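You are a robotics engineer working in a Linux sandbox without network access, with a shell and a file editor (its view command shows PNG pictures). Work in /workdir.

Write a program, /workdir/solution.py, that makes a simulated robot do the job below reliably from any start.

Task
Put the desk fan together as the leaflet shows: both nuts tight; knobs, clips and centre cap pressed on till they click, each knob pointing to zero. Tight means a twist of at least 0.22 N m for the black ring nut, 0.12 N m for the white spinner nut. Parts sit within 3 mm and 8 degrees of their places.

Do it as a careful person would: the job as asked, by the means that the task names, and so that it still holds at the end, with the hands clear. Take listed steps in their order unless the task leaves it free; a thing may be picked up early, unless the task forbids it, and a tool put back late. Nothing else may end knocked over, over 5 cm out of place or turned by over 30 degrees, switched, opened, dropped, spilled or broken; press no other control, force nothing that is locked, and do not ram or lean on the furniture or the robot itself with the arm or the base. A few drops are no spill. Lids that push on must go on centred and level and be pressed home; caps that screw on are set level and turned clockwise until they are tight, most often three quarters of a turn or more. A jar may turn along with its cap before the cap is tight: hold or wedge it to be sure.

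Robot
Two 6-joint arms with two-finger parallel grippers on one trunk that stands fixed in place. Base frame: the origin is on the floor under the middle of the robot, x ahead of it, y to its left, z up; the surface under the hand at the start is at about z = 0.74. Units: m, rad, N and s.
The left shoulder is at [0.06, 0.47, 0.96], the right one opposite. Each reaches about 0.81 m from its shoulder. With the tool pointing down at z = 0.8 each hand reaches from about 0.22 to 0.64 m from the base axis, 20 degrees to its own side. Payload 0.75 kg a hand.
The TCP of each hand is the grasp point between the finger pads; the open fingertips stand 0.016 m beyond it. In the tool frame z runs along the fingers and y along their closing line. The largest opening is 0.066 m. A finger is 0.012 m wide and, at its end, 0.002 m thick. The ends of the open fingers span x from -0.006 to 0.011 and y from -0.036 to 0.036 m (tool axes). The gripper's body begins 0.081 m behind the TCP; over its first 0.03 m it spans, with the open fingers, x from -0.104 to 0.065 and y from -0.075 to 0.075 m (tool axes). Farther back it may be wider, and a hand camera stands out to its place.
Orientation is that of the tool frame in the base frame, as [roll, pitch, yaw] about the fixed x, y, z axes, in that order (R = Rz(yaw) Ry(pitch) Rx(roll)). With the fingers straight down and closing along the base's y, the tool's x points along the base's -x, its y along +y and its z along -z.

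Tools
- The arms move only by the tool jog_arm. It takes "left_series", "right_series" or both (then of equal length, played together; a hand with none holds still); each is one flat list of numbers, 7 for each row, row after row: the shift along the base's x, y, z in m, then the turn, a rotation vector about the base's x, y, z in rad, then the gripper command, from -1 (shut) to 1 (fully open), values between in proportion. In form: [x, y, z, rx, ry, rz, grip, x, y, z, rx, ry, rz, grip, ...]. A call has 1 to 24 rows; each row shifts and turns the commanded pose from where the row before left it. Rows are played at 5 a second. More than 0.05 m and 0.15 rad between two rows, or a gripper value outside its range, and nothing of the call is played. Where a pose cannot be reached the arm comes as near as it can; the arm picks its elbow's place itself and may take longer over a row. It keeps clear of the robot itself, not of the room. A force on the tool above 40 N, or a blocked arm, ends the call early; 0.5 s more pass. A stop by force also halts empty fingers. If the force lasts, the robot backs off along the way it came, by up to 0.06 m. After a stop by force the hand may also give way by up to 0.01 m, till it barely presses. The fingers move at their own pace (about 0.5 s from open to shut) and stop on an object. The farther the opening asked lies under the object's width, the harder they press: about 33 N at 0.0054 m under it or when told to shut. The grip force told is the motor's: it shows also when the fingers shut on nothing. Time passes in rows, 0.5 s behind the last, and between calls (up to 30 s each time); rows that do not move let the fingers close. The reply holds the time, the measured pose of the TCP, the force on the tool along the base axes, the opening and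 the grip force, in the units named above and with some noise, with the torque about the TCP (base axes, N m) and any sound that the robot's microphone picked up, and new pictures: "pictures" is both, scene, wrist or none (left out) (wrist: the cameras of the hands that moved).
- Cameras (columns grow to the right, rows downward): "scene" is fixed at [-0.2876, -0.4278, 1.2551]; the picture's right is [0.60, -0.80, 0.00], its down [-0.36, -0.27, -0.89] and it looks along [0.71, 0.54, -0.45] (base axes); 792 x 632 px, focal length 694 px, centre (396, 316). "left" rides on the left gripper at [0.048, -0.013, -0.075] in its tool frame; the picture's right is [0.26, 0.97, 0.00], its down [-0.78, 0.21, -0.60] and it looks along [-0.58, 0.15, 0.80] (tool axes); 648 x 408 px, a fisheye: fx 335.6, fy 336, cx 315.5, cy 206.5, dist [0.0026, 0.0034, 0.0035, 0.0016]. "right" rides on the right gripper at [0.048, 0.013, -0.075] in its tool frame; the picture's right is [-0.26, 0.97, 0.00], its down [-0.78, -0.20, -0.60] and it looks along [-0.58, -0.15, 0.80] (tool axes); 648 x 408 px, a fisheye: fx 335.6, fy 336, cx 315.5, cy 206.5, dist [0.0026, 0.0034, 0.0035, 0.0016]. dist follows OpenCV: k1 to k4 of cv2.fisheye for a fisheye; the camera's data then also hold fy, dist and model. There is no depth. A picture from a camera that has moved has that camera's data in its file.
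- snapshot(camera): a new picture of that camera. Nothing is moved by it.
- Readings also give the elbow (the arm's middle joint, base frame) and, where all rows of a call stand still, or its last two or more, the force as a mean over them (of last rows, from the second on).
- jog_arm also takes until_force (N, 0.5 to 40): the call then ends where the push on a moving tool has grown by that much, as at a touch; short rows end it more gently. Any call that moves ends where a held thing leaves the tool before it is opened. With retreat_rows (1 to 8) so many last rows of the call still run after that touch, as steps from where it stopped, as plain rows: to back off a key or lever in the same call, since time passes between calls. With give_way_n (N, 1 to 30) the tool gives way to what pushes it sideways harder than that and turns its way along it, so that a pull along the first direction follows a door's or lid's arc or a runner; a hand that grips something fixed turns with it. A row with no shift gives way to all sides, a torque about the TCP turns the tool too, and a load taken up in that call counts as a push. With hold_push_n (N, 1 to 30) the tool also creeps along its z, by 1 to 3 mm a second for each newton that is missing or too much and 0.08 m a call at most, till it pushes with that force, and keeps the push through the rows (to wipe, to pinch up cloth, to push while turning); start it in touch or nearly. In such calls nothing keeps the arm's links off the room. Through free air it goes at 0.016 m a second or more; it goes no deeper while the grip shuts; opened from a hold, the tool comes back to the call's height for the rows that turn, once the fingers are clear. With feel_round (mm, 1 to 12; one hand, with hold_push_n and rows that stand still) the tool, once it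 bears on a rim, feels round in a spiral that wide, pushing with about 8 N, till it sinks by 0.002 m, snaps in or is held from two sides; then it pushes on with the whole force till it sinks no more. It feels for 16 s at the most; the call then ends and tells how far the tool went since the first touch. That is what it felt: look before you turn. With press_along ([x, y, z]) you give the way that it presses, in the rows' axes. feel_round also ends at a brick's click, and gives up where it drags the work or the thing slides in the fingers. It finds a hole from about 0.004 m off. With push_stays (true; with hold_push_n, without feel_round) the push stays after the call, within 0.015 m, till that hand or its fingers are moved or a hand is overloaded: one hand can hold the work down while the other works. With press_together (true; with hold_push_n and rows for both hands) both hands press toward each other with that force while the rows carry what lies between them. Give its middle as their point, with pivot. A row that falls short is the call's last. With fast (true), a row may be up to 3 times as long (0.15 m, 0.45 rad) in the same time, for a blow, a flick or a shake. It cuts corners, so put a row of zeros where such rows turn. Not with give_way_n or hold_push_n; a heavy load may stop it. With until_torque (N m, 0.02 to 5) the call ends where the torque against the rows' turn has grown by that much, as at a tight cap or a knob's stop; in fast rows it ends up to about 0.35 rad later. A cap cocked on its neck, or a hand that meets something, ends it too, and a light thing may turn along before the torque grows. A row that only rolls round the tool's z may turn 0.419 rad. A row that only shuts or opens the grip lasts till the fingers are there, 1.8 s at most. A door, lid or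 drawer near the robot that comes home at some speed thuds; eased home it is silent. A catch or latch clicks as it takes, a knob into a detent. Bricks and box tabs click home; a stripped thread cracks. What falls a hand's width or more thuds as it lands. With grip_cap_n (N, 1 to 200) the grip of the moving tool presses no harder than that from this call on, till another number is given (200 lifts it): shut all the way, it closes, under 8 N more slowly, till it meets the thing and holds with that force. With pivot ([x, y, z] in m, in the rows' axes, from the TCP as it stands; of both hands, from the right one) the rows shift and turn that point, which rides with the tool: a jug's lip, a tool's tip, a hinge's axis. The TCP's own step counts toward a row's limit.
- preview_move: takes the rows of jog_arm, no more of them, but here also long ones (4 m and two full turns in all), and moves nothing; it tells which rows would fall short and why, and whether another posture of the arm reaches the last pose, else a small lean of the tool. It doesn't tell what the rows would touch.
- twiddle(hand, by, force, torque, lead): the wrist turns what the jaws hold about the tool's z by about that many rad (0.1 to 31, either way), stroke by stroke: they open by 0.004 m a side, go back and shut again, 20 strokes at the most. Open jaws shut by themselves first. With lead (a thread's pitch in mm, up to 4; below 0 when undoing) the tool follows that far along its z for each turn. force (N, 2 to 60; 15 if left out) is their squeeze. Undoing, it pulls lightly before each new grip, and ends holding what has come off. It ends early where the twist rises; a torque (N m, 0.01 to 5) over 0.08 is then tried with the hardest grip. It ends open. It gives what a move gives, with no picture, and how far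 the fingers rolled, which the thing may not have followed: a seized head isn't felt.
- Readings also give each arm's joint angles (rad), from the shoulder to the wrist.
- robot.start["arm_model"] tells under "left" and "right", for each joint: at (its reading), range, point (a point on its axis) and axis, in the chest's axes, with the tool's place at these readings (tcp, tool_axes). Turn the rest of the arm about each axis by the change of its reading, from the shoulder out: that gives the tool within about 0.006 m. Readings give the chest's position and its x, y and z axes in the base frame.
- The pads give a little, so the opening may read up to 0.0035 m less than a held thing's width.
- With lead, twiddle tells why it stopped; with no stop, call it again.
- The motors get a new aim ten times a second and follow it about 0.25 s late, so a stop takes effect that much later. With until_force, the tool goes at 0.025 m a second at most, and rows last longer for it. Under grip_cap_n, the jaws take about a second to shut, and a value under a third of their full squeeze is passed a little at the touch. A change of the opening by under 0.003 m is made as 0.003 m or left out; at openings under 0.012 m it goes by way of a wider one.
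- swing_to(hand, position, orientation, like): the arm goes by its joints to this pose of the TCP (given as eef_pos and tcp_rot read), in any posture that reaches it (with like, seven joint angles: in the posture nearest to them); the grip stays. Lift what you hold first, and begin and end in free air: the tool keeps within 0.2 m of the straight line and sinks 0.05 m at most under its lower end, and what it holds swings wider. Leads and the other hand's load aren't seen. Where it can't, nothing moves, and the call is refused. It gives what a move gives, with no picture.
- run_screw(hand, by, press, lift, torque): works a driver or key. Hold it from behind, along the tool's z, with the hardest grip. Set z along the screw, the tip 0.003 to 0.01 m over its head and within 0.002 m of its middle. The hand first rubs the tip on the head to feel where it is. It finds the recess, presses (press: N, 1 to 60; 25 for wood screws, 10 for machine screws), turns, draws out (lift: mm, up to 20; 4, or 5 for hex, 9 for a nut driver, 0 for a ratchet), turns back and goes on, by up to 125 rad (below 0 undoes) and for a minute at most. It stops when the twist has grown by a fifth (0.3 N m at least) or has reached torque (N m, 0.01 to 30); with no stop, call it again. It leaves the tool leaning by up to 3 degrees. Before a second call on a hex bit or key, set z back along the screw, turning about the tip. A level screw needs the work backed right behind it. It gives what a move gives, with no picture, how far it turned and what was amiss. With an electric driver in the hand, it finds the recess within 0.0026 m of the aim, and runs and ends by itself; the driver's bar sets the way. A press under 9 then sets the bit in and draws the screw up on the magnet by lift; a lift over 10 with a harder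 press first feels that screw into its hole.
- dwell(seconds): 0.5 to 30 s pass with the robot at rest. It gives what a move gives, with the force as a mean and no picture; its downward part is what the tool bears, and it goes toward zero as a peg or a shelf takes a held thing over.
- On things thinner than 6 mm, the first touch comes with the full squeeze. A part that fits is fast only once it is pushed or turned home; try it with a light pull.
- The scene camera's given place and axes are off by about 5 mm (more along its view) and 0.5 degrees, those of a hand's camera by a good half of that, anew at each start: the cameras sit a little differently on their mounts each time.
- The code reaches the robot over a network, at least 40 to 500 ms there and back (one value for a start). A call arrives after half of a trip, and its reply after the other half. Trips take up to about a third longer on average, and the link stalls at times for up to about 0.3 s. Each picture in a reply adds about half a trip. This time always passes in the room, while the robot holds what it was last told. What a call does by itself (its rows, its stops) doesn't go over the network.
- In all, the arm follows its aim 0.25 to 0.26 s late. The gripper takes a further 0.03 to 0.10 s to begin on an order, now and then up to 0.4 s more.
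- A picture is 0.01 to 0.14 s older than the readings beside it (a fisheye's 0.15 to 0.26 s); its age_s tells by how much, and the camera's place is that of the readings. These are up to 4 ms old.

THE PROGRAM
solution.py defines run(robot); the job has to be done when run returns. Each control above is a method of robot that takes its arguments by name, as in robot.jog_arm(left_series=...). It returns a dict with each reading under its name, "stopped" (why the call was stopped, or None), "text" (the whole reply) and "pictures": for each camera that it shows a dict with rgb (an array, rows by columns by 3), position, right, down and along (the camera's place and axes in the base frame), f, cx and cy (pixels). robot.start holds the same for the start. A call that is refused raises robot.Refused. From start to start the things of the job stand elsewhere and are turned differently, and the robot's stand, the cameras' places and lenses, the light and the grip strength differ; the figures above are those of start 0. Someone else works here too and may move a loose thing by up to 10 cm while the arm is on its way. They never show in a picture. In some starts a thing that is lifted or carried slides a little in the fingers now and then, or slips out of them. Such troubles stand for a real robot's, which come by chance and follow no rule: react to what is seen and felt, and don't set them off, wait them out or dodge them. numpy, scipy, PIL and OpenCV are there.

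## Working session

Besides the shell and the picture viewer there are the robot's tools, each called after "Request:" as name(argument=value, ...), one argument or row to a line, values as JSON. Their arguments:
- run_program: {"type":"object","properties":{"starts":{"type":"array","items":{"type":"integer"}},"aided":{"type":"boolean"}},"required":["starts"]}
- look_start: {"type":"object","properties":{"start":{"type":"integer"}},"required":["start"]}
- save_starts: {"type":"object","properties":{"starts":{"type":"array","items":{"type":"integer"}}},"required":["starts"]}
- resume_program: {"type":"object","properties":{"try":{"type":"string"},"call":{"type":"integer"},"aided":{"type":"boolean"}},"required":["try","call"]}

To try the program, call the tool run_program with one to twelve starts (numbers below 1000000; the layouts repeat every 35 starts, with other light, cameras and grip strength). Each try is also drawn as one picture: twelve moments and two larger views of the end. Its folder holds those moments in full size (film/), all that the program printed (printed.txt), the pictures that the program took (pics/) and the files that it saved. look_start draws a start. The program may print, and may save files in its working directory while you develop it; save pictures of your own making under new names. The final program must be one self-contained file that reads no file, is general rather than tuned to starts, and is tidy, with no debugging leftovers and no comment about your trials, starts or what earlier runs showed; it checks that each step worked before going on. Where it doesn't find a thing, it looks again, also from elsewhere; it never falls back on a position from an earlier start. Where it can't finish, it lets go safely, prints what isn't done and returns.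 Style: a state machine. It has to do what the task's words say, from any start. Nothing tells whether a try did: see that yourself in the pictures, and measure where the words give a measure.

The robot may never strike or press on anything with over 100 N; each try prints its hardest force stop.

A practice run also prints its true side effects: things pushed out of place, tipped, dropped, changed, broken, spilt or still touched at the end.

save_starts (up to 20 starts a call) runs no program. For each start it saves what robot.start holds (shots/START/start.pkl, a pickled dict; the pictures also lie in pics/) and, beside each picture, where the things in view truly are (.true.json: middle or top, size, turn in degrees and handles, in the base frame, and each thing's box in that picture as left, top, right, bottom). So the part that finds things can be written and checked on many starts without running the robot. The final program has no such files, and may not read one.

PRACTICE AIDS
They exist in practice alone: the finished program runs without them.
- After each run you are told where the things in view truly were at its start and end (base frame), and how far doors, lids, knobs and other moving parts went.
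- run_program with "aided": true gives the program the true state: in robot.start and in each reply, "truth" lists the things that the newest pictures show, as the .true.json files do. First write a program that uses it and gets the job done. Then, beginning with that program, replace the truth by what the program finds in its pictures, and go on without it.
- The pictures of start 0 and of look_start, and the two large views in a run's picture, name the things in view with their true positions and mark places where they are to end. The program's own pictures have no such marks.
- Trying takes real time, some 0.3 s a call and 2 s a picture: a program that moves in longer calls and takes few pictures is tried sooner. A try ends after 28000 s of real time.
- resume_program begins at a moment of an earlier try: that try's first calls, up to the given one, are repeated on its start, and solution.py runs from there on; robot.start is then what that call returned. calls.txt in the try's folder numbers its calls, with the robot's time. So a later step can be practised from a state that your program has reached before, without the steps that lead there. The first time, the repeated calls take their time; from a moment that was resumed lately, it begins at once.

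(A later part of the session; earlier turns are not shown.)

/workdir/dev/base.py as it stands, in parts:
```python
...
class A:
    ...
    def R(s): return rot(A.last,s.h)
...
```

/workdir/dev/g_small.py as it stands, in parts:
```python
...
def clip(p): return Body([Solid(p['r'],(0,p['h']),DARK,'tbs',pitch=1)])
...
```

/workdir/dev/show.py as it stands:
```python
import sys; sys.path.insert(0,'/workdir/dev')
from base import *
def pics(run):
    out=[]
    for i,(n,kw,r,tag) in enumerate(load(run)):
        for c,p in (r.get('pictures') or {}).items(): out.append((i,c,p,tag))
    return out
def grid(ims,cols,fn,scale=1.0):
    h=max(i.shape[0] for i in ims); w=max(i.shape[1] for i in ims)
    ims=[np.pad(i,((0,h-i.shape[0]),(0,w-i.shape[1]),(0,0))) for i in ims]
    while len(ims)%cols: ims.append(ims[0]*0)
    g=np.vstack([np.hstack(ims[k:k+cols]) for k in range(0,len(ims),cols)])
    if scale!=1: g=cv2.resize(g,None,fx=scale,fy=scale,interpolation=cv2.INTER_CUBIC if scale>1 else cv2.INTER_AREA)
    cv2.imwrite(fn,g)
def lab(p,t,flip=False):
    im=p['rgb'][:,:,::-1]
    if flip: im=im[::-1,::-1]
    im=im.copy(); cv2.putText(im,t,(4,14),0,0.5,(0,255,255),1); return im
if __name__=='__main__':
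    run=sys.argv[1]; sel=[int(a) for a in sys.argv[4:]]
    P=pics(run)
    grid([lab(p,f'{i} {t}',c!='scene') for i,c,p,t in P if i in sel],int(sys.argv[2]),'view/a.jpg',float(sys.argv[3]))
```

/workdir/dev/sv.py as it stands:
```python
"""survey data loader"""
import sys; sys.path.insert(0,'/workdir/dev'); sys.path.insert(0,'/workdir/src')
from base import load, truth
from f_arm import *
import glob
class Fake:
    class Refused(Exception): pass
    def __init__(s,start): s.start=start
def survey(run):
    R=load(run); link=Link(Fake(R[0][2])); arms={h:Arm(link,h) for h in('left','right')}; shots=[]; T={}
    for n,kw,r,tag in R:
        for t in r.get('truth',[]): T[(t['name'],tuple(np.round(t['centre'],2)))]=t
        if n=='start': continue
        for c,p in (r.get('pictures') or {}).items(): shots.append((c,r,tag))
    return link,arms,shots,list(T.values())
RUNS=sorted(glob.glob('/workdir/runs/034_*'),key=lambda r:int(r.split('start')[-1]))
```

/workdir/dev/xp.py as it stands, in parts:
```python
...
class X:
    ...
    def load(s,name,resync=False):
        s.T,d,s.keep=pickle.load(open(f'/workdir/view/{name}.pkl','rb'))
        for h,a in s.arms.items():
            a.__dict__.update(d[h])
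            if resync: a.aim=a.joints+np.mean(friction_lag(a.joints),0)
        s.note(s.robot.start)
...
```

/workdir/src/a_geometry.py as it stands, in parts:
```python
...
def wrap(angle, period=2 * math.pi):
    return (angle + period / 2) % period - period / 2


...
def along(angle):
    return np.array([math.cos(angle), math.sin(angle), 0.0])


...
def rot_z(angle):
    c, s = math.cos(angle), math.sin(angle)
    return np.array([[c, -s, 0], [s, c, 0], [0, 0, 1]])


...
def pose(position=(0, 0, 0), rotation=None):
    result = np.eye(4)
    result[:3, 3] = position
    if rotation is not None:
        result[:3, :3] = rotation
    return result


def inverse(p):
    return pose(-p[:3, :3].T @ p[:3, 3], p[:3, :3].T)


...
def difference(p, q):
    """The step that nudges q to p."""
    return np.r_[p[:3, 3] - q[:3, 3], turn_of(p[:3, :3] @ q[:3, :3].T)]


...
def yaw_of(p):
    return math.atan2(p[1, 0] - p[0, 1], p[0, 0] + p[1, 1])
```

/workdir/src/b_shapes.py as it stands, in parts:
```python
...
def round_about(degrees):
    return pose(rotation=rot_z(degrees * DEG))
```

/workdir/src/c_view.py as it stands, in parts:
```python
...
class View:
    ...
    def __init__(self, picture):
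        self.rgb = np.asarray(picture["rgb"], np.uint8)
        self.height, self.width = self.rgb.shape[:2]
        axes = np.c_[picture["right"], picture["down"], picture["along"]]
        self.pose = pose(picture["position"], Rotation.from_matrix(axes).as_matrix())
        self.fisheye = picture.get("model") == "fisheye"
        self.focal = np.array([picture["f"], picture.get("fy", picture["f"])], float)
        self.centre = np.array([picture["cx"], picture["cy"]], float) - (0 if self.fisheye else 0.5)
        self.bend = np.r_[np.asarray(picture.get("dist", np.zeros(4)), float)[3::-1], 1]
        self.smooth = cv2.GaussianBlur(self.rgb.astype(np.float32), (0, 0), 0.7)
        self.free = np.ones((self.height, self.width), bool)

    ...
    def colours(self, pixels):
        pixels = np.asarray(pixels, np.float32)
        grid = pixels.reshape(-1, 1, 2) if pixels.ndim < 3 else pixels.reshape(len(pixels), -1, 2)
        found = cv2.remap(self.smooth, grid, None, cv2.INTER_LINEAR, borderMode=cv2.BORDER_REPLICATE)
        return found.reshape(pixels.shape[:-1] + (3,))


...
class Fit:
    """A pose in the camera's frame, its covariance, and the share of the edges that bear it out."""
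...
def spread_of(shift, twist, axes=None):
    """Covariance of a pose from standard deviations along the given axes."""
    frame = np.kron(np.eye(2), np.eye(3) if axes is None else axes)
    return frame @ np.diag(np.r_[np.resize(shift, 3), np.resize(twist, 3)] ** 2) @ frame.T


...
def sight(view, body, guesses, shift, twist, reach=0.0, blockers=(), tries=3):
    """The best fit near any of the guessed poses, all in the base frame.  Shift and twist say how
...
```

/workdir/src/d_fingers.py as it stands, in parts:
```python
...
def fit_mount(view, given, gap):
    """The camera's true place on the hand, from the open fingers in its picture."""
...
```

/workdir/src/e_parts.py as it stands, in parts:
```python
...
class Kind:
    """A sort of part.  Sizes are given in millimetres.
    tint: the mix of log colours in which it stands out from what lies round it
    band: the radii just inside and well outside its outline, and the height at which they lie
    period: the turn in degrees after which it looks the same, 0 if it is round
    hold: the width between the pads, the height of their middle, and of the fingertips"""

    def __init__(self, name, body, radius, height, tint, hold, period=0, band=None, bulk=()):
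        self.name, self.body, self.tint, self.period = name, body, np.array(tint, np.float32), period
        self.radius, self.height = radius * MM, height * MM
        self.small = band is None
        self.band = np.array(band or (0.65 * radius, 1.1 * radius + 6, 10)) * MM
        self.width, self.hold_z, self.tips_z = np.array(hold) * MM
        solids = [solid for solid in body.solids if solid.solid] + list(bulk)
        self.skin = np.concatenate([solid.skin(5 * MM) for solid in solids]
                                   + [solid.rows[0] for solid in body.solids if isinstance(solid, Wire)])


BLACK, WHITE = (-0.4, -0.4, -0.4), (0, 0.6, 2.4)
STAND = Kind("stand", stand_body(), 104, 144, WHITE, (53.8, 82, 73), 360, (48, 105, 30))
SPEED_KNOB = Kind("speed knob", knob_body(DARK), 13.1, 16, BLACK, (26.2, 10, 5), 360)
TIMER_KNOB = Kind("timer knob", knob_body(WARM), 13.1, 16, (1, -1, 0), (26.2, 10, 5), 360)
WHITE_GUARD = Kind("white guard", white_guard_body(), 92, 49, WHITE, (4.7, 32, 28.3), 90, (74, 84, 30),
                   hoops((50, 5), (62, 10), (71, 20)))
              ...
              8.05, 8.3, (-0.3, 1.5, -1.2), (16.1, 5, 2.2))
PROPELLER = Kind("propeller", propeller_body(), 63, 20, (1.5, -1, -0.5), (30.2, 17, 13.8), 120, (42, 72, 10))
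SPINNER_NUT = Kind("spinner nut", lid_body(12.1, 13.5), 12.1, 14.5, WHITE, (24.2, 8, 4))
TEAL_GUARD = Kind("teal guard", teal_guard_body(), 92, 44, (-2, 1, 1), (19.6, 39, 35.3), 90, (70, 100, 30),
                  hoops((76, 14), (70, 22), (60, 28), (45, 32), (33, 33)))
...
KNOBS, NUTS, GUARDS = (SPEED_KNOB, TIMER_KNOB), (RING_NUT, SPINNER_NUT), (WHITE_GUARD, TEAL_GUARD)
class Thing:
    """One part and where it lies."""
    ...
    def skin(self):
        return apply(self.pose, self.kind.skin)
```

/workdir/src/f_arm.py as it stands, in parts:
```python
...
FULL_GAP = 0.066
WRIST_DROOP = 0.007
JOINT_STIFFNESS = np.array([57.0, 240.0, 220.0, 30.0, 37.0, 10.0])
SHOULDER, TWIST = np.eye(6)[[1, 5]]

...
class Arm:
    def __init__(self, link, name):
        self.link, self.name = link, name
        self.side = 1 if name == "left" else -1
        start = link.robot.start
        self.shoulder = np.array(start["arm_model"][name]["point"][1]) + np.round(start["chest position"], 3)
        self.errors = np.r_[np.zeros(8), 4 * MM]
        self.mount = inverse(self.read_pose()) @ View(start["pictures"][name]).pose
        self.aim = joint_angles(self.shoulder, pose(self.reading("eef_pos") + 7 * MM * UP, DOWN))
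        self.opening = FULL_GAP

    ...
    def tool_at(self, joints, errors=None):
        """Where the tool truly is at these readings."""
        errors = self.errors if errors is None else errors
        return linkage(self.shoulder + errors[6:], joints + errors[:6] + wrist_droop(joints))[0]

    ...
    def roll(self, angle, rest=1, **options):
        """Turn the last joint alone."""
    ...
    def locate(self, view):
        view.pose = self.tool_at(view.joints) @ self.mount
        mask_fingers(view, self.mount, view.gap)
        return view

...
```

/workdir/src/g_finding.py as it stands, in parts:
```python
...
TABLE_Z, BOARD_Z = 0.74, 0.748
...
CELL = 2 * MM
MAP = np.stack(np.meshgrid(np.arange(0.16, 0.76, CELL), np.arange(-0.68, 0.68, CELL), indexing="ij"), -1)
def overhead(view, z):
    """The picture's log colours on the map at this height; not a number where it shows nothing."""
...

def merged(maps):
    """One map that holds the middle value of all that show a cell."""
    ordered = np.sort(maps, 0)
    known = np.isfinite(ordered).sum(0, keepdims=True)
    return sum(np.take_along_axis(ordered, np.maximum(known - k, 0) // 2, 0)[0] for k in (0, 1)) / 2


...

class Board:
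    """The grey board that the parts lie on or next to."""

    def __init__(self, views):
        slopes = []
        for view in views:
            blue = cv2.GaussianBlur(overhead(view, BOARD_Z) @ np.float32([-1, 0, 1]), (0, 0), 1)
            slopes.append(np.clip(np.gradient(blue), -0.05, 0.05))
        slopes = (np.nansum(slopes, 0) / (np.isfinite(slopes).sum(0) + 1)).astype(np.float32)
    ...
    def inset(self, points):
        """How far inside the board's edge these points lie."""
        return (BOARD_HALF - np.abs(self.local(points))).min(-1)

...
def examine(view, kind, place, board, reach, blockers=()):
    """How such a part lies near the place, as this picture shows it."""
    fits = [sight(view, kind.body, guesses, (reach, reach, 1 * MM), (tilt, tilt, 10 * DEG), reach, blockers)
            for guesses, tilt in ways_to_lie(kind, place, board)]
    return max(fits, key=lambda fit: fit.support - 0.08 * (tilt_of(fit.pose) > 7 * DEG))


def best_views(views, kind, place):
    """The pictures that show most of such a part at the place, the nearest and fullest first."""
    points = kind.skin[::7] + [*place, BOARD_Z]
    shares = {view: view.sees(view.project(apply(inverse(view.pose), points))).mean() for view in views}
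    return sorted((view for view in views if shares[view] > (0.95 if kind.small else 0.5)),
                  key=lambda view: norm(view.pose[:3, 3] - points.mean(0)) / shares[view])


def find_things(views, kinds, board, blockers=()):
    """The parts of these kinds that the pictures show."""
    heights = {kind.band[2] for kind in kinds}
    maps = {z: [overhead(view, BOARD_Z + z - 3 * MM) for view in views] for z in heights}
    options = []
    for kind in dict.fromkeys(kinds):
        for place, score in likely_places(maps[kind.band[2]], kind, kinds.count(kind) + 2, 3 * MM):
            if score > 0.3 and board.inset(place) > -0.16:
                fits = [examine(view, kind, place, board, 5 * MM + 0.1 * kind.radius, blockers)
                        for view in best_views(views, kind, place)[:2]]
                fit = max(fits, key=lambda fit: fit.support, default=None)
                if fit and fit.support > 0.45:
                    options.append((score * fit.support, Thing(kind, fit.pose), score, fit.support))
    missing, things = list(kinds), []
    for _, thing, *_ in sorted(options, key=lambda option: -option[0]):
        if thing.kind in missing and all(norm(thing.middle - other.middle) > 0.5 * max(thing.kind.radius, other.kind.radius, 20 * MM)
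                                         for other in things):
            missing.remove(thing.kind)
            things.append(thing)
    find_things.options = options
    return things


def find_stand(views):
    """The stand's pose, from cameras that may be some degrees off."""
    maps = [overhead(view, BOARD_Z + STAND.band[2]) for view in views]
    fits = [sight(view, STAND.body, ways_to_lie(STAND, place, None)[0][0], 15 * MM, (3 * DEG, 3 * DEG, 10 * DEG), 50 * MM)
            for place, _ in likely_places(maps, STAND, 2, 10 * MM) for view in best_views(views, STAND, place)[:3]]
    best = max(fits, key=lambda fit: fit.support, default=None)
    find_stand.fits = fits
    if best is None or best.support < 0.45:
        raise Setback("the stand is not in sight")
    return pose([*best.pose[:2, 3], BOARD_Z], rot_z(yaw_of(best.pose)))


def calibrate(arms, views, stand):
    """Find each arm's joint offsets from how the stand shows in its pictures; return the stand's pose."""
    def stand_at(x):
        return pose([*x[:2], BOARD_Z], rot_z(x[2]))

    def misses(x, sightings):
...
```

View /workdir/view/a.jpg

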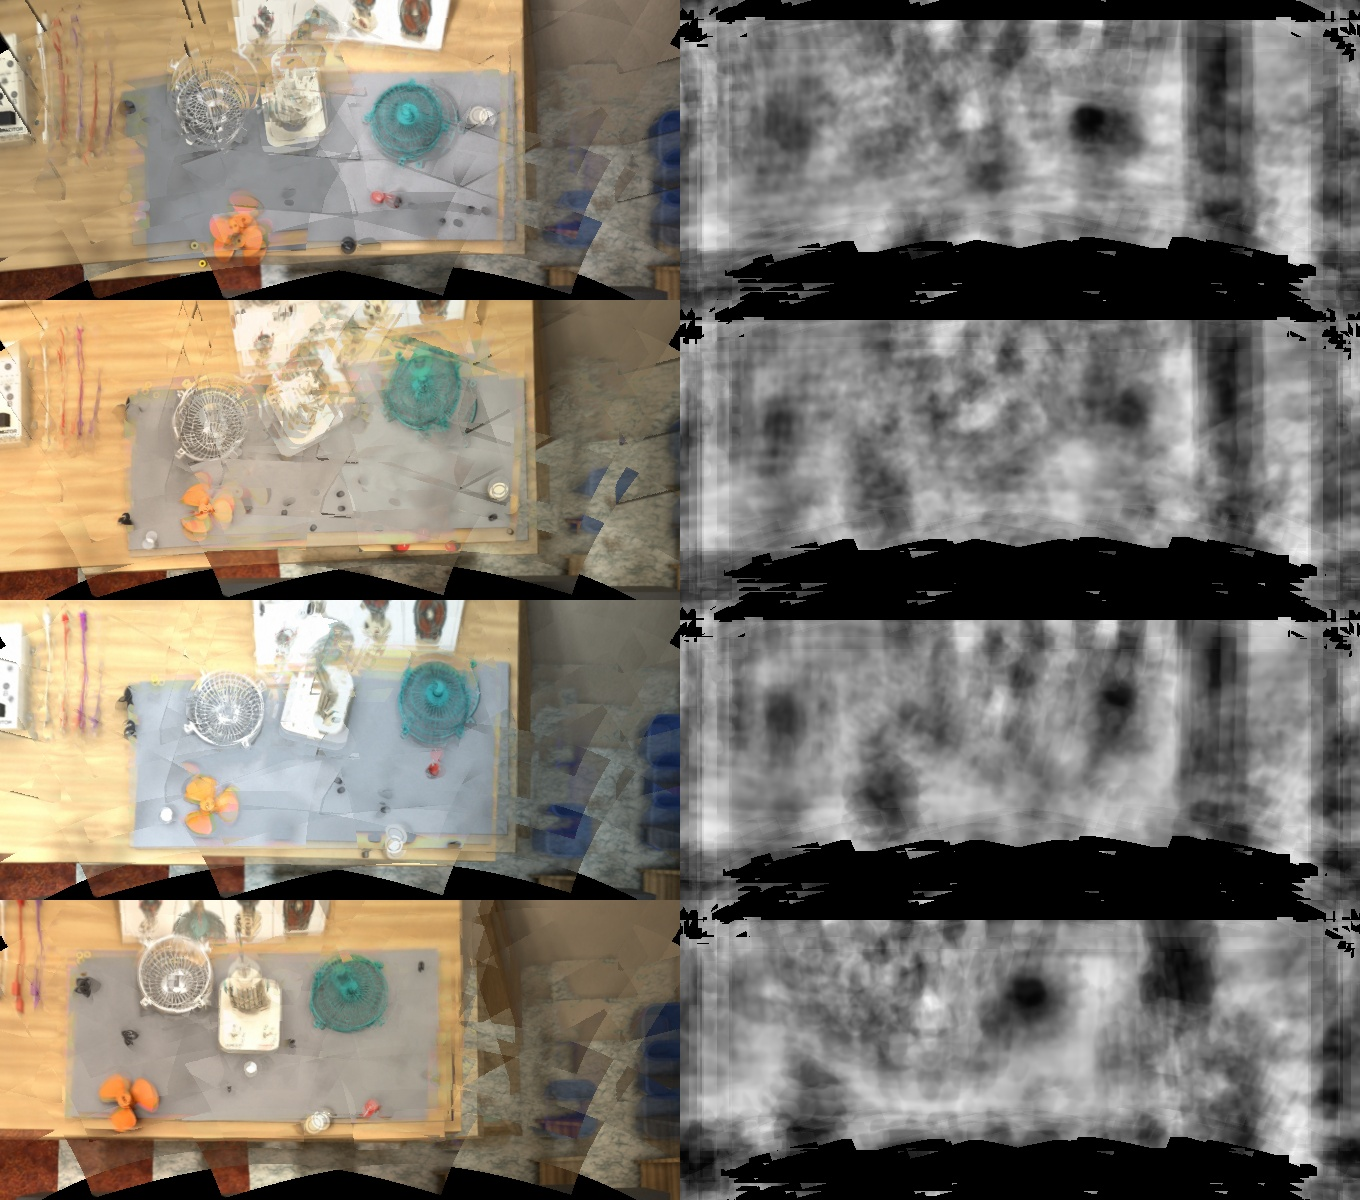

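```bash
cd /workdir; python3 - <<'E'
s=open('src/c_view.py').read()
s=s.replace('''        self.rgb = np.asarray(picture["rgb"], np.uint8)
        self.height, self.width = self.rgb.shape[:2]
''','''        self.smooth = cv2.GaussianBlur(np.asarray(picture["rgb"], np.uint16) * 256, (0, 0), 0.7)
        self.height, self.width = self.smooth.shape[:2]
''')
s=s.replace('''        self.smooth = cv2.GaussianBlur(self.rgb.astype(np.float32), (0, 0), 0.7)
''','')
s=s.replace('''        return found.reshape(pixels.shape[:-1] + (3,))''','''        return found.reshape(pixels.shape[:-1] + (3,)) / np.float32(256)''')
open('src/c_view.py','w').write(s)

s=open('src/g_finding.py').read()
a=s.index('def merged(maps)'); b=s.index('class Board:')
s=s[:a]+'''def mosaic(views, z):
    """One map that holds the middle value of all pictures that show a cell."""
    ordered = np.sort([overhead(view, z).astype(np.float16) for view in views], 0)
    known = np.isfinite(ordered).sum(0, keepdims=True)
    return np.take_along_axis(ordered, np.maximum(known - 1, 0) // 2, 0)[0].astype(np.float32)


def standing_out(logs, kind):
    """For each cell, in how many directions the kind's tint is stronger inside its outline than outside."""
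    tint = cv2.GaussianBlur(logs @ kind.tint, (0, 0), 2.5 if kind in (STAND, TEAL_GUARD) else 0.6)
    total, known = np.zeros((2, *tint.shape), np.float32)
    for angle in np.arange(16) * math.pi / 8:
        inner, outer = (np.roll(tint, np.round(along(angle)[:2] * radius / CELL).astype(int), (0, 1)) for radius in kind.band)
        contrast = np.tanh((inner - outer) / np.float32(0.35))
        shown = np.isfinite(contrast)
        total += np.where(shown, contrast, 0)
        known += shown
    return total / np.maximum(known, 14), known >= 11


def likelihoods(views, kinds, slack):
    """For each kind, a map of how well the pictures agree that such a part lies there."""
    sums = {kind: np.zeros((2, *MAP.shape[:2]), np.float32) for kind in kinds}
    smear = np.ones((1 + 2 * round(slack / CELL),) * 2, np.uint8)

    def add(logs, small):
        for kind in sums:
            if kind.small == small:
                score, known = standing_out(logs, kind)
                sums[kind] += [known * cv2.dilate(score * known, smear), known]

    if any(kind.small for kind in kinds):
        for view in views:
            add(overhead(view, BOARD_Z + 7 * MM), True)
    if not all(kind.small for kind in kinds):
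        add(mosaic(views, BOARD_Z + 24 * MM), False)
    return {kind: cv2.GaussianBlur(total / (seen + 0.4), (0, 0), slack / CELL) for kind, (total, seen) in sums.items()}


def peaks(scores, apart, count):
    """The best places of a map with their scores, at least so far apart."""
    for _ in range(count):
        best = np.unravel_index(np.argmax(scores), scores.shape)
        yield MAP[best], float(scores[best])
        scores = np.where(norm(MAP - MAP[best], axis=-1) < apart, 0, scores)


'''+s[b:]
a=s.index('def find_things(')
s=s[:a]+'''def find_things(views, kinds, board, blockers=()):
    """The parts of these kinds that the pictures show."""
    options = []
    for kind, scores in likelihoods(views, kinds, 3 * MM).items():
        for place, score in peaks(scores * (board.inset(MAP) > -0.16), max(kind.radius, 10 * MM), kinds.count(kind) + 2):
            if score > 0.3:
                fits = [examine(view, kind, place, board, 5 * MM + 0.1 * kind.radius, blockers)
                        for view in best_views(views, kind, place)[:2]]
                fit = max(fits, key=lambda fit: fit.support, default=None)
                if fit and fit.support > 0.45:
                    options.append((score * fit.support, Thing(kind, fit.pose), score, fit.support))
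    missing, things = list(kinds), []
    for _, thing, *_ in sorted(options, key=lambda option: -option[0]):
        if thing.kind in missing and all(norm(thing.middle - other.middle) > 0.5 * max(thing.kind.radius, other.kind.radius, 20 * MM)
                                         for other in things):
            missing.remove(thing.kind)
            things.append(thing)
    find_things.options = options
    return things


def level_at(x, y, yaw):
    return pose([x, y, BOARD_Z], rot_z(yaw))


def find_landmarks(views, board):
    """The stand and the guards on the board, from cameras that may be some degrees off."""
    marks = []
    find_landmarks.log = []
    for kind, scores in likelihoods(views, (STAND, *GUARDS), 10 * MM).items():
        for place, _ in peaks(scores * (board.inset(MAP) > 30 * MM), 60 * MM, 6):
            guesses = [level_at(*place, yaw * DEG) for yaw in range(0, kind.period, 15)]
            fits = [sight(view, kind.body, guesses, 20 * MM, (3 * DEG, 3 * DEG, 10 * DEG), 55 * MM)
                    for view in best_views(views, kind, place)[:3]]
            best = max(fits, key=lambda fit: fit.support, default=Fit(None))
            find_landmarks.log.append((kind.name[:5], [round(f.support, 2) for f in fits]))
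            if best.support > 0.58:
                marks.append(Thing(kind, level_at(*best.pose[:2, 3], yaw_of(best.pose))))
                break
    return marks


class Gauge:
    """Finds each arm's joint offsets from how large parts that stand on the board show in its pictures."""

    def __init__(self, arms):
        self.arms, self.sightings = arms, []
        self.places = np.zeros((0, 3))

    def misses(self, x, sightings):
        errors, places = dict(zip(self.arms, x[:18].reshape(2, 9))), x[18:].reshape(-1, 3)
        rows = [(errors[arm] - USUAL_ERRORS) / np.repeat([0.04, 2 * MM, 4 * MM], [6, 2, 1]) for arm in self.arms]
        for arm, joints, number, where, weight in sightings:
            camera = arm.tool_at(joints, errors[arm]) @ arm.mount
            miss = weight @ difference(inverse(camera) @ level_at(*places[number]), where)
            rows.append(miss / (1 + miss @ miss / 40) ** 0.25)
        return np.concatenate(rows)

    def add(self, marks, views, doubt):
        """Take these pictures of the marks into account.  The marks may lie off by the doubt."""
        first = len(self.places)
        self.places = np.r_[self.places, [[*mark.pose[:2, 3], yaw_of(mark.pose)] for mark in marks]]
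        for reach in (doubt, 8 * MM):
            twist, sightings = reach / 0.5, list(self.sightings)
            for number, mark in enumerate(marks, first):
                for view in best_views(views, mark.kind, mark.pose[:2, 3]):
                    guesses = [mark.pose @ pose(rotation=rot_z(yaw)) for yaw in (0, -twist, twist)]
                    fit = sight(view, mark.kind.body, guesses, reach / 2, twist, reach)
                    if fit.support > 0.55 and fit.count > 150:
                        weight = np.linalg.cholesky(np.linalg.inv(fit.covariance + spread_of(0.3 * MM, 0.002))).T
                        sightings.append((view.arm, view.joints, number, fit.where, weight))
            x = np.r_[self.arms[0].errors, self.arms[1].errors, self.places.ravel()]
            x = least_squares(self.misses, x, x_scale=0.01, args=(sightings,), max_nfev=15).x
            self.arms[0].errors, self.arms[1].errors = x[:18].reshape(2, 9)
            self.places = x[18:].reshape(-1, 3)
            for mark, place in zip(marks, self.places[first:]):
                mark.pose = level_at(*place)
            for view in views:
                view.arm.locate(view)
        self.sightings = sightings

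    @property
    def sure(self):
        return all(sum(sighting[0] is arm for sighting in self.sightings) >= 3 for arm in self.arms)
'''
s=s.replace("    points = kind.skin[::7] + [*place, BOARD_Z]","    points = kind.skin[::7] + [*place, BOARD_Z]")
open('src/g_finding.py','w').write(s)
s=open('src/e_parts.py').read()
s=s.replace("band: the radii just inside and well outside its outline, and the height at which they lie","band: the radii just inside and well outside its outline")
s=s.replace("(0.65 * radius, 1.1 * radius + 6, 10)","(0.65 * radius, 1.1 * radius + 6)").replace("(48, 105, 30)","(48, 105)").replace("(74, 84, 30)","(74, 84)").replace("(42, 72, 10)","(42, 72)").replace("(70, 100, 30)","(70, 100)")
open('src/e_parts.py','w').write(s)
s=open('src/f_arm.py').read()
s=s.replace("self.errors = np.r_[np.zeros(8), 4 * MM]","self.errors = USUAL_ERRORS")
s=s.replace("WRIST_DROOP = 0.007\n","WRIST_DROOP = 0.007\nUSUAL_ERRORS = np.r_[np.zeros(8), 4 * MM]\n")
open('src/f_arm.py','w').write(s)
E
cat > dev/t_cal.py <<'E'
from sv import *
from g_finding import *
import time,pickle
np.set_printoptions(precision=1,suppress=True,linewidth=200)
U=np.array([1e3]*3+[57.3]*3)
NM={'stand':('desk fan stand',(0,-22,72)),'white guard':('small white guard',(0,0,24.5)),'teal guard':('small teal guard',(0,0,22)),'propeller':('small orange propeller',(5.5,1.5,10)),
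 'spacer':('hub spacer',(0,0,4.2)),'speed knob':('black speed knob',(0,0,8)),'timer knob':('red timer knob',(0,0,8)),'ring nut':('black ring nut',(0,0,5)),'spinner nut':('white spinner nut',(0,0,7.3)),'clip':('rim clip',(0,0,6.3)),'centre cap':('centre cap',(0,0,7))}
def err(th,T):
    n,c=NM[th.kind.name]; ts=[t for t in T if t['name']==n]
    t=min(ts,key=lambda t:norm(np.array(t['centre'])-th.middle)); R=rot_z(t['yaw']*DEG)
    p=np.array(t['centre'])-R@np.array([c[0],c[1],0])*MM
    return np.r_[(th.middle-p)*1e3,wrap(yaw_of(th.pose)/DEG-t['yaw'],th.kind.period) if th.kind.period else 0],t
def views_of(run):
    link,arms,shots,T=survey(run); V=[]
    for c,r,tag in shots:
        if c=='scene': continue
        link.latest=r; v=arms[c].view(r); v.tag=tag; V.append(v)
    return arms,V,T
def prep(run):
    arms,V,T=views_of(run); t0=time.time()
    for a in arms.values():
        vs=[v for v in V if v.arm is a]
        a.mount=max((fit_mount(v,a.mount,v.gap) for v in vs[2:6]),key=lambda f:f[1])[0]
        for v in vs: a.locate(v)
    SV=[v for v in V if v.tag=='survey']
    board=Board(SV); t1=time.time(); marks=find_landmarks(SV,board); t2=time.time()
    print(run[-7:],board.pose[:2,3]*1e3,round(yaw_of(board.pose)/DEG,1),find_landmarks.log)
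    g=Gauge(list(arms.values())); g.add(marks,SV,45*MM); t3=time.time()
    print('   survey',[sum(s[0] is a for s in g.sightings) for a in g.arms],*[err(m,T)[0][[0,1,3]] for m in marks]); E=[a.errors for a in g.arms]
    g.add(marks,[v for v in V if v.tag!='survey'],20*MM)
    for v in V: v.arm.locate(v)
    print('   all   ',[sum(s[0] is a for s in g.sightings) for a in g.arms],*[err(m,T)[0][[0,1,3]] for m in marks],'change',*[(a.errors-e)[:6]/DEG for a,e in zip(g.arms,E)],'t',*np.diff([t0,t1,t2,t3,time.time()]).round())
    pickle.dump(({h:(a.mount,a.errors) for h,a in arms.items()},[(m.kind.name,m.pose) for m in marks]),open(run+'/cal.pkl','wb'))
def loaded(run):
    arms,V,T=views_of(run); c,m=pickle.load(open(run+'/cal.pkl','rb'))
    for h,a in arms.items(): a.mount,a.errors=c[h]
    for v in V: v.arm.locate(v)
    return arms,V,T,dict(m)
if __name__=='__main__':
    for run in RUNS[int(sys.argv[1])::2]: prep(run)
E
cd dev; (python3 t_cal.py 0 > /tmp/o0 2>&1 &  python3 t_cal.py 1 > /tmp/o1 2>&1; wait); cat /tmp/o0 /tmp/o1 | tr -d "'"
```

```text
/workdir/src/g_finding.py:34: RuntimeWarning: invalid value encountered in matmul
  tint = cv2.GaussianBlur(logs @ kind.tint, (0, 0), 2.5 if kind in (STAND, TEAL_GUARD) else 0.6)
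_start0 [458.  50.] 0.0 [(stand, [0.19, 0.14, 0.28]), (stand, [0.19, 0.35, 0.15]), (stand, [0.75, 0.73, 0.77]), (white, [0.18, 0.13, 0.21]), (white, [0.21, 0.2, 0.22]), (white, [0.25, 0.31, 0.35]), (white, [0.2, 0.28, 0.19]), (white, [0.18, 0.17, 0.21]), (white, [0.86, 0.73, 0.7]), (teal , [0.5, 0.48, 0.57]), (teal , [0.39, 0.49, 0.51]), (teal , [0.25, 0.2, 0.2]), (teal , [0.27, 0.28, 0.35]), (teal , [0.22, 0.28, 0.31]), (teal , [0.45, 0.36, 0.33])]
   survey [6, 1] [-4.6 -3.7 -1. ] [-1.7 -4.6 -1.3]
   all    [14, 5] [-1.8 -0.8 -0.6] [ 0.5 -1.4 -1. ] change [ 0.5  0.2  0.8  0.  -1.  -0.1] [-0.6  0.8 -0.9  0.4 -0.4 -1.4] t 3.0 16.0 4.0 7.0
_start4 [444. 148.] 0.0 [(stand, [0.67, 0.73, 0.71]), (white, [0.19, 0.26, 0.27]), (white, [0.13, 0.11, 0.34]), (white, [0.68, 0.87, 0.78]), (teal , [0.72, 0.73, 0.71])]
   survey [10, 4] [5.4 4.8 0.6] [3.  4.8 0.7] [9.2 4.1 0.9]
   all    [23, 5] [4.9 5.  0.5] [2.6 4.6 0.8] [8.8 3.7 1.2] change [ 0.1  0.  -0.8 -0.1  0.8  0.1] [ 0.1 -0.2 -0.3 -0.2  0.5  0.2] t 1.0 5.0 6.0 9.0
start12 [458.2  86. ] 2.5 [(stand, [0.73, 0.73, 0.72]), (white, [0.26, 0.23, 0.3]), (white, [0.17, 0.23, 0.23]), (white, [0.14, 0.2, 0.19]), (white, [0.34, 0.36, 0.26]), (white, [0.14, 0.12, 0.21]), (white, [0.4, 0.81, 0.78]), (teal , [0.8, 0.79, 0.81])]
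   survey [6, 5] [-2.3 -1.3  0.2] [-2.4 -1.   0.1] [-1.3 -0.3  0.2]
   all    [16, 9] [-3.1  0.   0.1] [-2.7  0.4  0.1] [-2.6 -0.3  0.2] change [ 0.   0.1  0.4 -0.  -0.6 -0. ] [ 0.4  0.5 -0.8 -0.   0.2  0.5] t 2.0 9.0 5.0 8.0
start18 [442. -60.] 0.0 [(stand, [0.67, 0.7, 0.7]), (white, [0.21, 0.25, 0.3]), (white, [0.23, 0.2, 0.16]), (white, [0.26, 0.17, 0.32]), (white, [0.13, 0.17, 0.25]), (white, [0.12, 0.19, 0.18]), (white, [0.85, 0.86, 0.86]), (teal , [0.51, 0.66, 0.47])]
   survey [6, 6] [ 4.9  4.8 -0.1] [3.4 3.8 0.4] [7.1 3.9 0.6]
   all    [12, 15] [5.3 7.1 0.1] [3.4 6.3 0.6] [8.9 5.3 0.6] change [ 0.1 -0.1  0.1  0.  -0.  -0.1] [ 0.1  0.3  0.7  0.  -1.1  0. ] t 2.0 8.0 6.0 9.0
start25 [444.  54.] 0.0 [(stand, [0.16, 0.21]), (stand, [0.15, 0.19, 0.09]), (stand, [0.15, 0.08, 0.13]), (stand, [0.16, 0.16]), (stand, [0.22, 0.39, 0.26]), (stand, [0.17, 0.17, 0.15]), (white, [0.25, 0.26, 0.22]), (white, [0.2, 0.17, 0.23]), (white, [0.19, 0.22, 0.17]), (white, [0.19, 0.18, 0.12]), (white, [0.16, 0.13, 0.22]), (white, [0.2, 0.16]), (teal , [0.72, 0.64, 0.76])]
   survey [0, 3] [ 0.3 -7.  -0.1]
   all    [2, 4] [-4.2 -8.7  0.1] change [-2.   0.2  0.1  3.2 -1.5 -2.7] [ 0.   0.1 -0.7 -0.2  0.7  0.1] t 2.0 19.0 1.0 2.0
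start32 [456.  50.] 0.0 [(stand, [0.81, 0.78, 0.79]), (white, [0.16, 0.15, 0.18]), (white, [0.14, 0.18, 0.25]), (white, [0.28, 0.26, 0.3]), (white, [0.87, 0.86, 0.85]), (teal , [0.77, 0.77, 0.76])]
   survey [8, 5] [-1.3 -0.8  0.4] [-0.9 -0.7 -0.4] [-0.9 -1.5 -0.4]
   all    [14, 9] [-2.5 -2.1  0.2] [-1.7 -2.1 -0.5] [1206270.8   55780.      -32.3] change [-0.2  0.2 -0.5  0.   0.3 -0.1] [ 0.2 -0.4 -0.9 -0.1  1.2  0.5] t 1.0 8.0 6.0 7.0
/workdir/src/g_finding.py:34: RuntimeWarning: invalid value encountered in matmul
  tint = cv2.GaussianBlur(logs @ kind.tint, (0, 0), 2.5 if kind in (STAND, TEAL_GUARD) else 0.6)
_start2 [ 479.7 -149.8] -4.0 [(stand, [0.67, 0.77, 0.76]), (white, [0.24, 0.18, 0.29]), (white, [0.49, 0.45, 0.49]), (white, [0.13, 0.18, 0.16]), (white, [0.14, 0.19, 0.24]), (white, [0.28, 0.29, 0.71]), (teal , [0.56, 0.55, 0.78])]
   survey [4, 9] [-4.6 -0.8 -0.1] [-3.8 -1.3  0. ] [-4.8 -0.1  0.3]
   all    [9, 25] [-2.5  0.1 -0.1] [-2.  -0.1  0.2] [-2.2 -1.   0.4] change [ 0.3 -0.1  0.2  0.1 -0.1  0.1] [-0.1  0.3 -0.8 -0.1  0.6 -0. ] t 2.0 8.0 6.0 11.0
_start7 [447.3 -38.4] 2.0 [(stand, [0.73, 0.72, 0.82]), (white, [0.14, 0.18]), (white, [0.75, 0.87, 0.85]), (teal , [0.58, 0.78, 0.64])]
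   survey [5, 6] [-4.7  0.1 -0.1] [-4.6 -0.1 -0. ] [-3.7 -0.   0.6]
   all    [17, 21] [-4.9  1.  -0.1] [-4.   0.3 -0.1] [-4.5 -0.5  0.3] change [ 0.2  0.3 -0.  -0.  -0.1  0.2] [ 0.1  0.1 -0.3 -0.1  0.3  0.3] t 1.0 5.0 5.0 13.0
start14 [480.5 -27.6] 1.0 [(stand, [0.67, 0.55, 0.77]), (white, [0.24, 0.25, 0.21]), (white, [0.2, 0.2, 0.18]), (white, [0.18, 0.22, 0.18]), (white, [0.21, 0.2, 0.16]), (white, [0.15, 0.13, 0.23]), (white, [0.16, 0.16, 0.16]), (teal , [0.53, 0.58, 0.59])]
   survey [1, 5] [-4.   3.1  0.5] [-0.8  5.1  0.4]
   all    [9, 16] [-0.9  1.7  0.3] [1.4 2.1 0.2] change [ 0.2  0.7 -1.2  0.   0.3  0.4] [-0.3  0.4 -0.2 -0.1 -0.2  0. ] t 2.0 9.0 3.0 9.0
start22 [449.4  21.8] 1.5 [(stand, [0.22, 0.21, 0.2]), (stand, [0.19, 0.2, 0.19]), (stand, [0.73, 0.77, 0.72]), (white, [0.13, 0.21, 0.14]), (white, [0.18, 0.15, 0.2]), (white, [0.22, 0.2, 0.23]), (white, [0.12, 0.12, 0.04]), (white, [0.18, 0.14, 0.18]), (white, [0.86, 0.78, 0.71]), (teal , [0.55, 0.52, 0.76])]
   survey [7, 6] [ 7.  -1.5 -0.2] [ 9.2 -1.7 -0.4] [ 6.5 -2.1 -0.5]
   all    [16, 14] [ 5.9 -1.5 -0.4] [ 8.7 -1.7 -0.6] [ 3.9 -2.6 -0.8] change [-0.2  0.  -0.4 -0.   0.3 -0.1] [ 0.5 -0.3 -0.2 -0.3  0.2  0.7] t 1.0 13.0 6.0 9.0
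start30 [457.8  68.1] -1.5 [(stand, [0.66, 0.65, 0.75]), (white, [0.26, 0.27, 0.23]), (white, [0.84, 0.84, 0.6]), (teal , [0.5, 0.54, 0.79])]
   survey [7, 4] [3.4 1.3 0.1] [2.1 1.1 0.3] [5.7 1.2 0.5]
   all    [18, 12] [3.1 2.7 0.1] [2.1 2.8 0.3] [5.3 1.1 0.5] change [-0.1  0.1  0.3  0.1 -0.5 -0.1] [ 0.2  0.5 -0.6  0.1  0.1  0.2] t 1.0 5.0 6.0 12.0
start33 [501.7 189.6] -0.5 [(stand, [0.73, 0.76, 0.75]), (white, [0.75, 0.57, 0.59]), (teal , [0.73, 0.79, 0.84])]
   survey [10, 2] [ 5.4 -3.4 -1.4] [ 8.5 -2.5 -0.6] [ 2.2 -3.5 -1.3]
   all    [27, 4] [  5.2 -13.8  -1.5] [  8.3 -12.6  -0.6] [  3.  -16.3  -1.6] change [-0.7  0.2  1.7  0.6 -2.  -0.8] [-0.3 -2.1  1.9 -0.4 -0.1 -0.3] t 1.0 5.0 6.0 12.0
```

```bash
cd /workdir; python3 - <<'E'
s=open('src/g_finding.py').read()
a=s.index('def mosaic(views'); b=s.index('def peaks(')
s=s[:a]+'''def standing_out(logs, kind):
    """For each cell, in how many directions a small part's tint is stronger inside its outline than outside."""
    tint = cv2.GaussianBlur(logs @ kind.tint[0], (0, 0), 0.6)
    total, known = np.zeros((2, *tint.shape), np.float32)
    for angle in np.arange(16) * math.pi / 8:
        inner, outer = (np.roll(tint, np.round(along(angle)[:2] * radius / CELL).astype(int), (0, 1))
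                        for radius in (0.65 * kind.radius, 1.1 * kind.radius + 6 * MM))
        contrast = np.tanh((inner - outer) / np.float32(0.35))
        shown = np.isfinite(contrast)
        total += np.where(shown, contrast, 0)
        known += shown
    return cv2.dilate((known >= 11) * total / np.maximum(known, 14), np.ones((3, 3), np.uint8)), known >= 11


def tinted(logs, kind, inset):
    """For each cell, how far its colour departs from the board's toward a large part's tint."""
    known = np.isfinite(logs[..., 0])
    sample = logs[known & (inset > 20 * MM)]
    if len(sample) < 1500:
        return np.zeros((2, *known.shape))
    excess = (np.nan_to_num(logs - np.median(sample, 0)) @ kind.tint.T).min(-1)
    return np.clip(excess - 0.1, 0, 1) * (inset > -0.5 * kind.radius), known


def likelihoods(views, kinds, board):
    """For each kind, a map of how well the pictures agree that such a part lies there."""
    sums = {kind: np.zeros((2, *MAP.shape[:2]), np.float32) for kind in kinds}
    inset = board.inset(MAP)
    for view in views:
        low, high = overhead(view, BOARD_Z + 7 * MM), overhead(view, BOARD_Z + 22 * MM)
        for kind in sums:
            sums[kind] += standing_out(low, kind) if kind.small else tinted(high, kind, inset)
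    return {kind: cv2.GaussianBlur(total / (seen + 0.4), (0, 0), 1.5 if kind.small else 0.4 * kind.radius / CELL)
            for kind, (total, seen) in sums.items()}


'''+s[b:]
a=s.index('def find_landmarks('); b=s.index('class Gauge')
s=s[:a]+'''def spun(where, kind, step):
    """The pose turned about its own axis through all that the kind's symmetry leaves open."""
    return [where @ round_about(yaw) for yaw in range(0, kind.period or 1, step)]


def find_landmarks(views, board):
    """The stand and the guards on the board, from cameras that may be some degrees off."""
    marks = []
    find_landmarks.log = []
    for kind, scores in likelihoods(views, (STAND, *GUARDS), board).items():
        for place, _ in peaks(scores, 70 * MM, 5):
            fits = []
            for view in best_views(views, kind, place)[:3]:
                fit = sight(view, kind.body, spun(level_at(*place, 0), kind, 15), 20 * MM, (3 * DEG, 3 * DEG, 10 * DEG), 55 * MM)
                fits += [fit, sight(view, kind.body, spun(fit.pose, kind, kind.period // 18), 5 * MM, 3 * DEG, 5 * MM)]
            best = max(fits, key=lambda fit: fit.support, default=Fit(None))
            find_landmarks.log.append((kind.name[:5], [round(f.support, 2) for f in fits]))
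            if best.support > 0.6:
                marks.append(Thing(kind, level_at(*best.pose[:2, 3], yaw_of(best.pose))))
                break
    return marks


'''+s[b:]
s=s.replace('''        for arm, joints, number, where, weight in sightings:
''','''        rows.append((places - self.places).ravel())
        for arm, joints, number, where, weight in sightings:
''')
s=s.replace('''likelihoods(views, kinds, 3 * MM).items():
        for place, score in peaks(scores * (board.inset(MAP) > -0.16), max(kind.radius, 10 * MM), kinds.count(kind) + 2):
            if score > 0.3:
                fits = [examine(view, kind, place, board, 5 * MM + 0.1 * kind.radius, blockers)''','''likelihoods(views, kinds, board).items():
        for place, score in peaks(scores * (board.inset(MAP) > -0.16), max(kind.radius, 10 * MM), kinds.count(kind) + 2):
            if score > 0.3 * kind.small:
                fits = [examine(view, kind, place, board, 6 * MM if kind.small else 30 * MM, blockers)''')
open('src/g_finding.py','w').write(s)
s=open('src/e_parts.py').read()
s=s.replace("    band: the radii just inside and well outside its outline\n","")
s=s.replace("tint: the mix of log colours in which it stands out","tint: the mixes of log colours in which it stands out")
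s=s.replace("period=0, band=None, bulk=()","period=0, bulk=()").replace("np.array(tint, np.float32), period","np.atleast_2d(np.float32(tint)), period")
s=s.replace("        self.small = band is None\n        self.band = np.array(band or (0.65 * radius, 1.1 * radius + 6)) * MM\n","        self.small = radius < 30\n")
s=s.replace('BLACK, WHITE = (-0.4, -0.4, -0.4), (0, 0.6, 2.4)','BLACK, WHITE, BRIGHT = (-0.4, -0.4, -0.4), (0, 0.6, 2.4), 3 * np.eye(3)')
s=s.replace("104, 144, WHITE, (53.8, 82, 73), 360, (48, 105))","104, 144, BRIGHT, (53.8, 82, 73), 360)").replace("92, 49, WHITE, (4.7, 32, 28.3), 90, (74, 84),","92, 49, BRIGHT, (4.7, 32, 28.3), 90,")
s=s.replace("(1.5, -1, -0.5), (30.2, 17, 13.8), 120, (42, 72))","[(1, -1, 0), (0.5, 0, -0.5)], (30.2, 17, 13.8), 120)").replace("90, (70, 100),","90,")
open('src/e_parts.py','w').write(s)
E
sed -i 's/^    print(run\[-7:\],board.*$/    print(run[-7:],[(k,max(f+[0])) for k,f in find_landmarks.log])/' dev/t_cal.py
cd dev; (python3 t_cal.py 0 > /tmp/o0 2>&1 &  python3 t_cal.py 1 > /tmp/o1 2>&1; wait); cat /tmp/o0 /tmp/o1 | tr -d "'" | sed 's/change.*t /t /'
```

```text
_start0 [(stand, 0.77), (white, 0.36), (white, 0.29), (white, 0.34), (white, 0.36), (white, 0.34), (teal , 0.76)]
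   survey [4, 3] [-1.3  1.8 -0.5] [-2.3  0.9 -0.1]
   all    [12, 5] [-1.4 -1.1 -0.7] [-3.3 -2.3 -0.1] t 2.0 16.0 4.0 6.0
_start4 [(stand, 0.73), (white, 0.26), (white, 0.28), (white, 0.26), (white, 0.3), (white, 0.25), (teal , 0.73)]
   survey [5, 4] [4.8 5.6 0.7] [8.8 5.1 1. ]
   all    [14, 5] [4.7 5.2 0.5] [8.5 4.1 1.3] t 1.0 17.0 5.0 6.0
start12 [(stand, 0.73), (white, 0.3), (white, 0.26), (white, 0.39), (white, 0.33), (white, 0.37), (teal , 0.81)]
   survey [3, 5] [-3.  -0.2  0.3] [-1.8  0.7  0.3]
   all    [10, 7] [-3.  -0.3  0.2] [-2.5 -0.5  0.3] t 1.0 17.0 4.0 6.0
start18 [(stand, 0.7), (white, 0.29), (white, 0.31), (white, 0.29), (white, 0.34), (white, 0.26), (teal , 0.83)]
   survey [2, 5] [2.8 7.1 0.1] [5.8 6.2 0.8]
   all    [6, 10] [5.1 7.1 0.1] [8.6 5.3 0.6] t 1.0 16.0 4.0 6.0
start25 [(stand, 0.65), (white, 0.29), (white, 0.32), (white, 0.28), (white, 0.29), (white, 0.32), (teal , 0.75)]
   survey [3, 4] [ -6.6 -12.9  -0.2] [ -6.9 -13.2   0.1]
   all    [9, 8] [ -6.4 -11.7  -0.4] [ -8.8 -12.4  -0.1] t 1.0 16.0 4.0 6.0
start32 [(stand, 0.81), (white, 0.31), (white, 0.36), (white, 0.35), (white, 0.32), (white, 0.35), (teal , 0.77)]
   survey [4, 4] [-1.7  3.8  0.2] [-1.9  3.3 -0.5]
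   all    [8, 6] [-3.  -1.6  0.2] [-1.9  3.3 -0.5] t 1.0 15.0 4.0 4.0
_start2 [(stand, 0.77), (white, 0.28), (white, 0.33), (white, 0.41), (white, 0.33), (white, 0.3), (teal , 0.79)]
   survey [1, 7] [-8.3  2.5  0.5] [-6.5  3.8  1. ]
   all    [5, 17] [-2.5 -0.3 -0.2] [-2.3 -1.3  0.4] t 2.0 16.0 3.0 8.0
_start7 [(stand, 0.82), (white, 0.27), (white, 0.29), (white, 0.26), (white, 0.32), (white, 0.23), (teal , 0.8)]
   survey [1, 5] [-3.8 -0.2 -0.3] [-3.3 -0.4  0.4]
   all    [10, 15] [-2.5  0.6 -0.3] [-2.7 -1.   0.1] t 2.0 13.0 3.0 10.0
start14 [(stand, 0.77), (white, 0.23), (white, 0.26), (white, 0.27), (white, 0.23), (white, 0.25), (teal , 0.8)]
   survey [1, 5] [-3.9  3.1  0.5] [-0.8  5.1  0.4]
   all    [9, 16] [-0.8  1.7  0.3] [1.5 2.1 0.2] t 2.0 16.0 3.0 11.0
start22 [(stand, 0.77), (white, 0.37), (white, 0.33), (white, 0.38), (white, 0.38), (white, 0.4), (teal , 0.75)]
   survey [4, 5] [ 6.8 -0.2 -0.1] [ 6.3 -0.8 -0.5]
   all    [11, 10] [ 5.9 -2.8 -0.4] [ 4.5 -3.9 -0.6] t 1.0 16.0 4.0 7.0
start30 [(stand, 0.75), (white, 0.28), (white, 0.28), (white, 0.29), (white, 0.29), (white, 0.23), (teal , 0.79)]
   survey [3, 3] [2.6 1.3 0.1] [5.1 1.3 0.6]
   all    [11, 8] [3.1 2.1 0. ] [5.2 0.6 0.5] t 2.0 15.0 4.0 7.0
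start33 [(stand, 0.76), (white, 0.3), (white, 0.35), (white, 0.28), (white, 0.34), (white, 0.35), (teal , 0.8)]
   survey [6, 2] [ 4.8 -1.2 -1.2] [ 2.4 -0.9 -1.1]
   all    [18, 3] [  6.6 -14.7  -1.5] [  4.5 -16.5  -1.5] t 1.0 14.0 4.0 7.0
```

```bash
cd /workdir; python3 - <<'E'
s=open('src/g_finding.py').read()
s=s.replace('''    for _ in range(count):
        best = np.unravel_index(np.argmax(scores), scores.shape)
        yield''','''    scores = scores * (scores == cv2.dilate(scores, np.ones((5, 5), np.uint8)))
    for _ in range(count):
        best = np.unravel_index(np.argmax(scores), scores.shape)
        if scores[best] <= 0:
            return
        yield''')
s=s.replace("(inset > -0.5 * kind.radius), known","(inset > (0 if kind.tint is BRIGHT else -0.15)), known")
open('src/g_finding.py','w').write(s)
s=open('src/e_parts.py').read()
s=s.replace("3 * np.eye(3)","3 * np.eye(3, dtype=np.float32)").replace("np.atleast_2d(np.float32(tint))","np.atleast_2d(np.asarray(tint, np.float32))")
open('src/e_parts.py','w').write(s)
E
cd dev; cat > t_map.py <<'E'
from t_cal import *
from show import grid
ims=[]
for s in sys.argv[1:]:
    arms,V,T=views_of(f'/workdir/runs/034_start{s}'); V=[v for v in V if v.tag=='survey']; b=Board(V)
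    L=likelihoods(V,(WHITE_GUARD,TEAL_GUARD,PROPELLER),b); g=(np.dstack([l/l.max() for l in L.values()])*255).astype(np.uint8)
    for p,sc in peaks(L[WHITE_GUARD],.07,5): cv2.circle(g,tuple(int(x) for x in ((p-MAP[0,0])/CELL)[::-1]),3,(255,255,255),-1)
    for t in T:
        if t['name']=='small white guard': cv2.circle(g,tuple(int(x) for x in ((t['centre'][:2]-MAP[0,0])/CELL)[::-1]),38,(0,255,255),1)
    ims.append(g[::-1,::-1])
grid(ims,2,'/workdir/view/a.jpg',0.8)
E
python3 t_map.py 0 22 25 33 14 4
```

```text
(no output)
```

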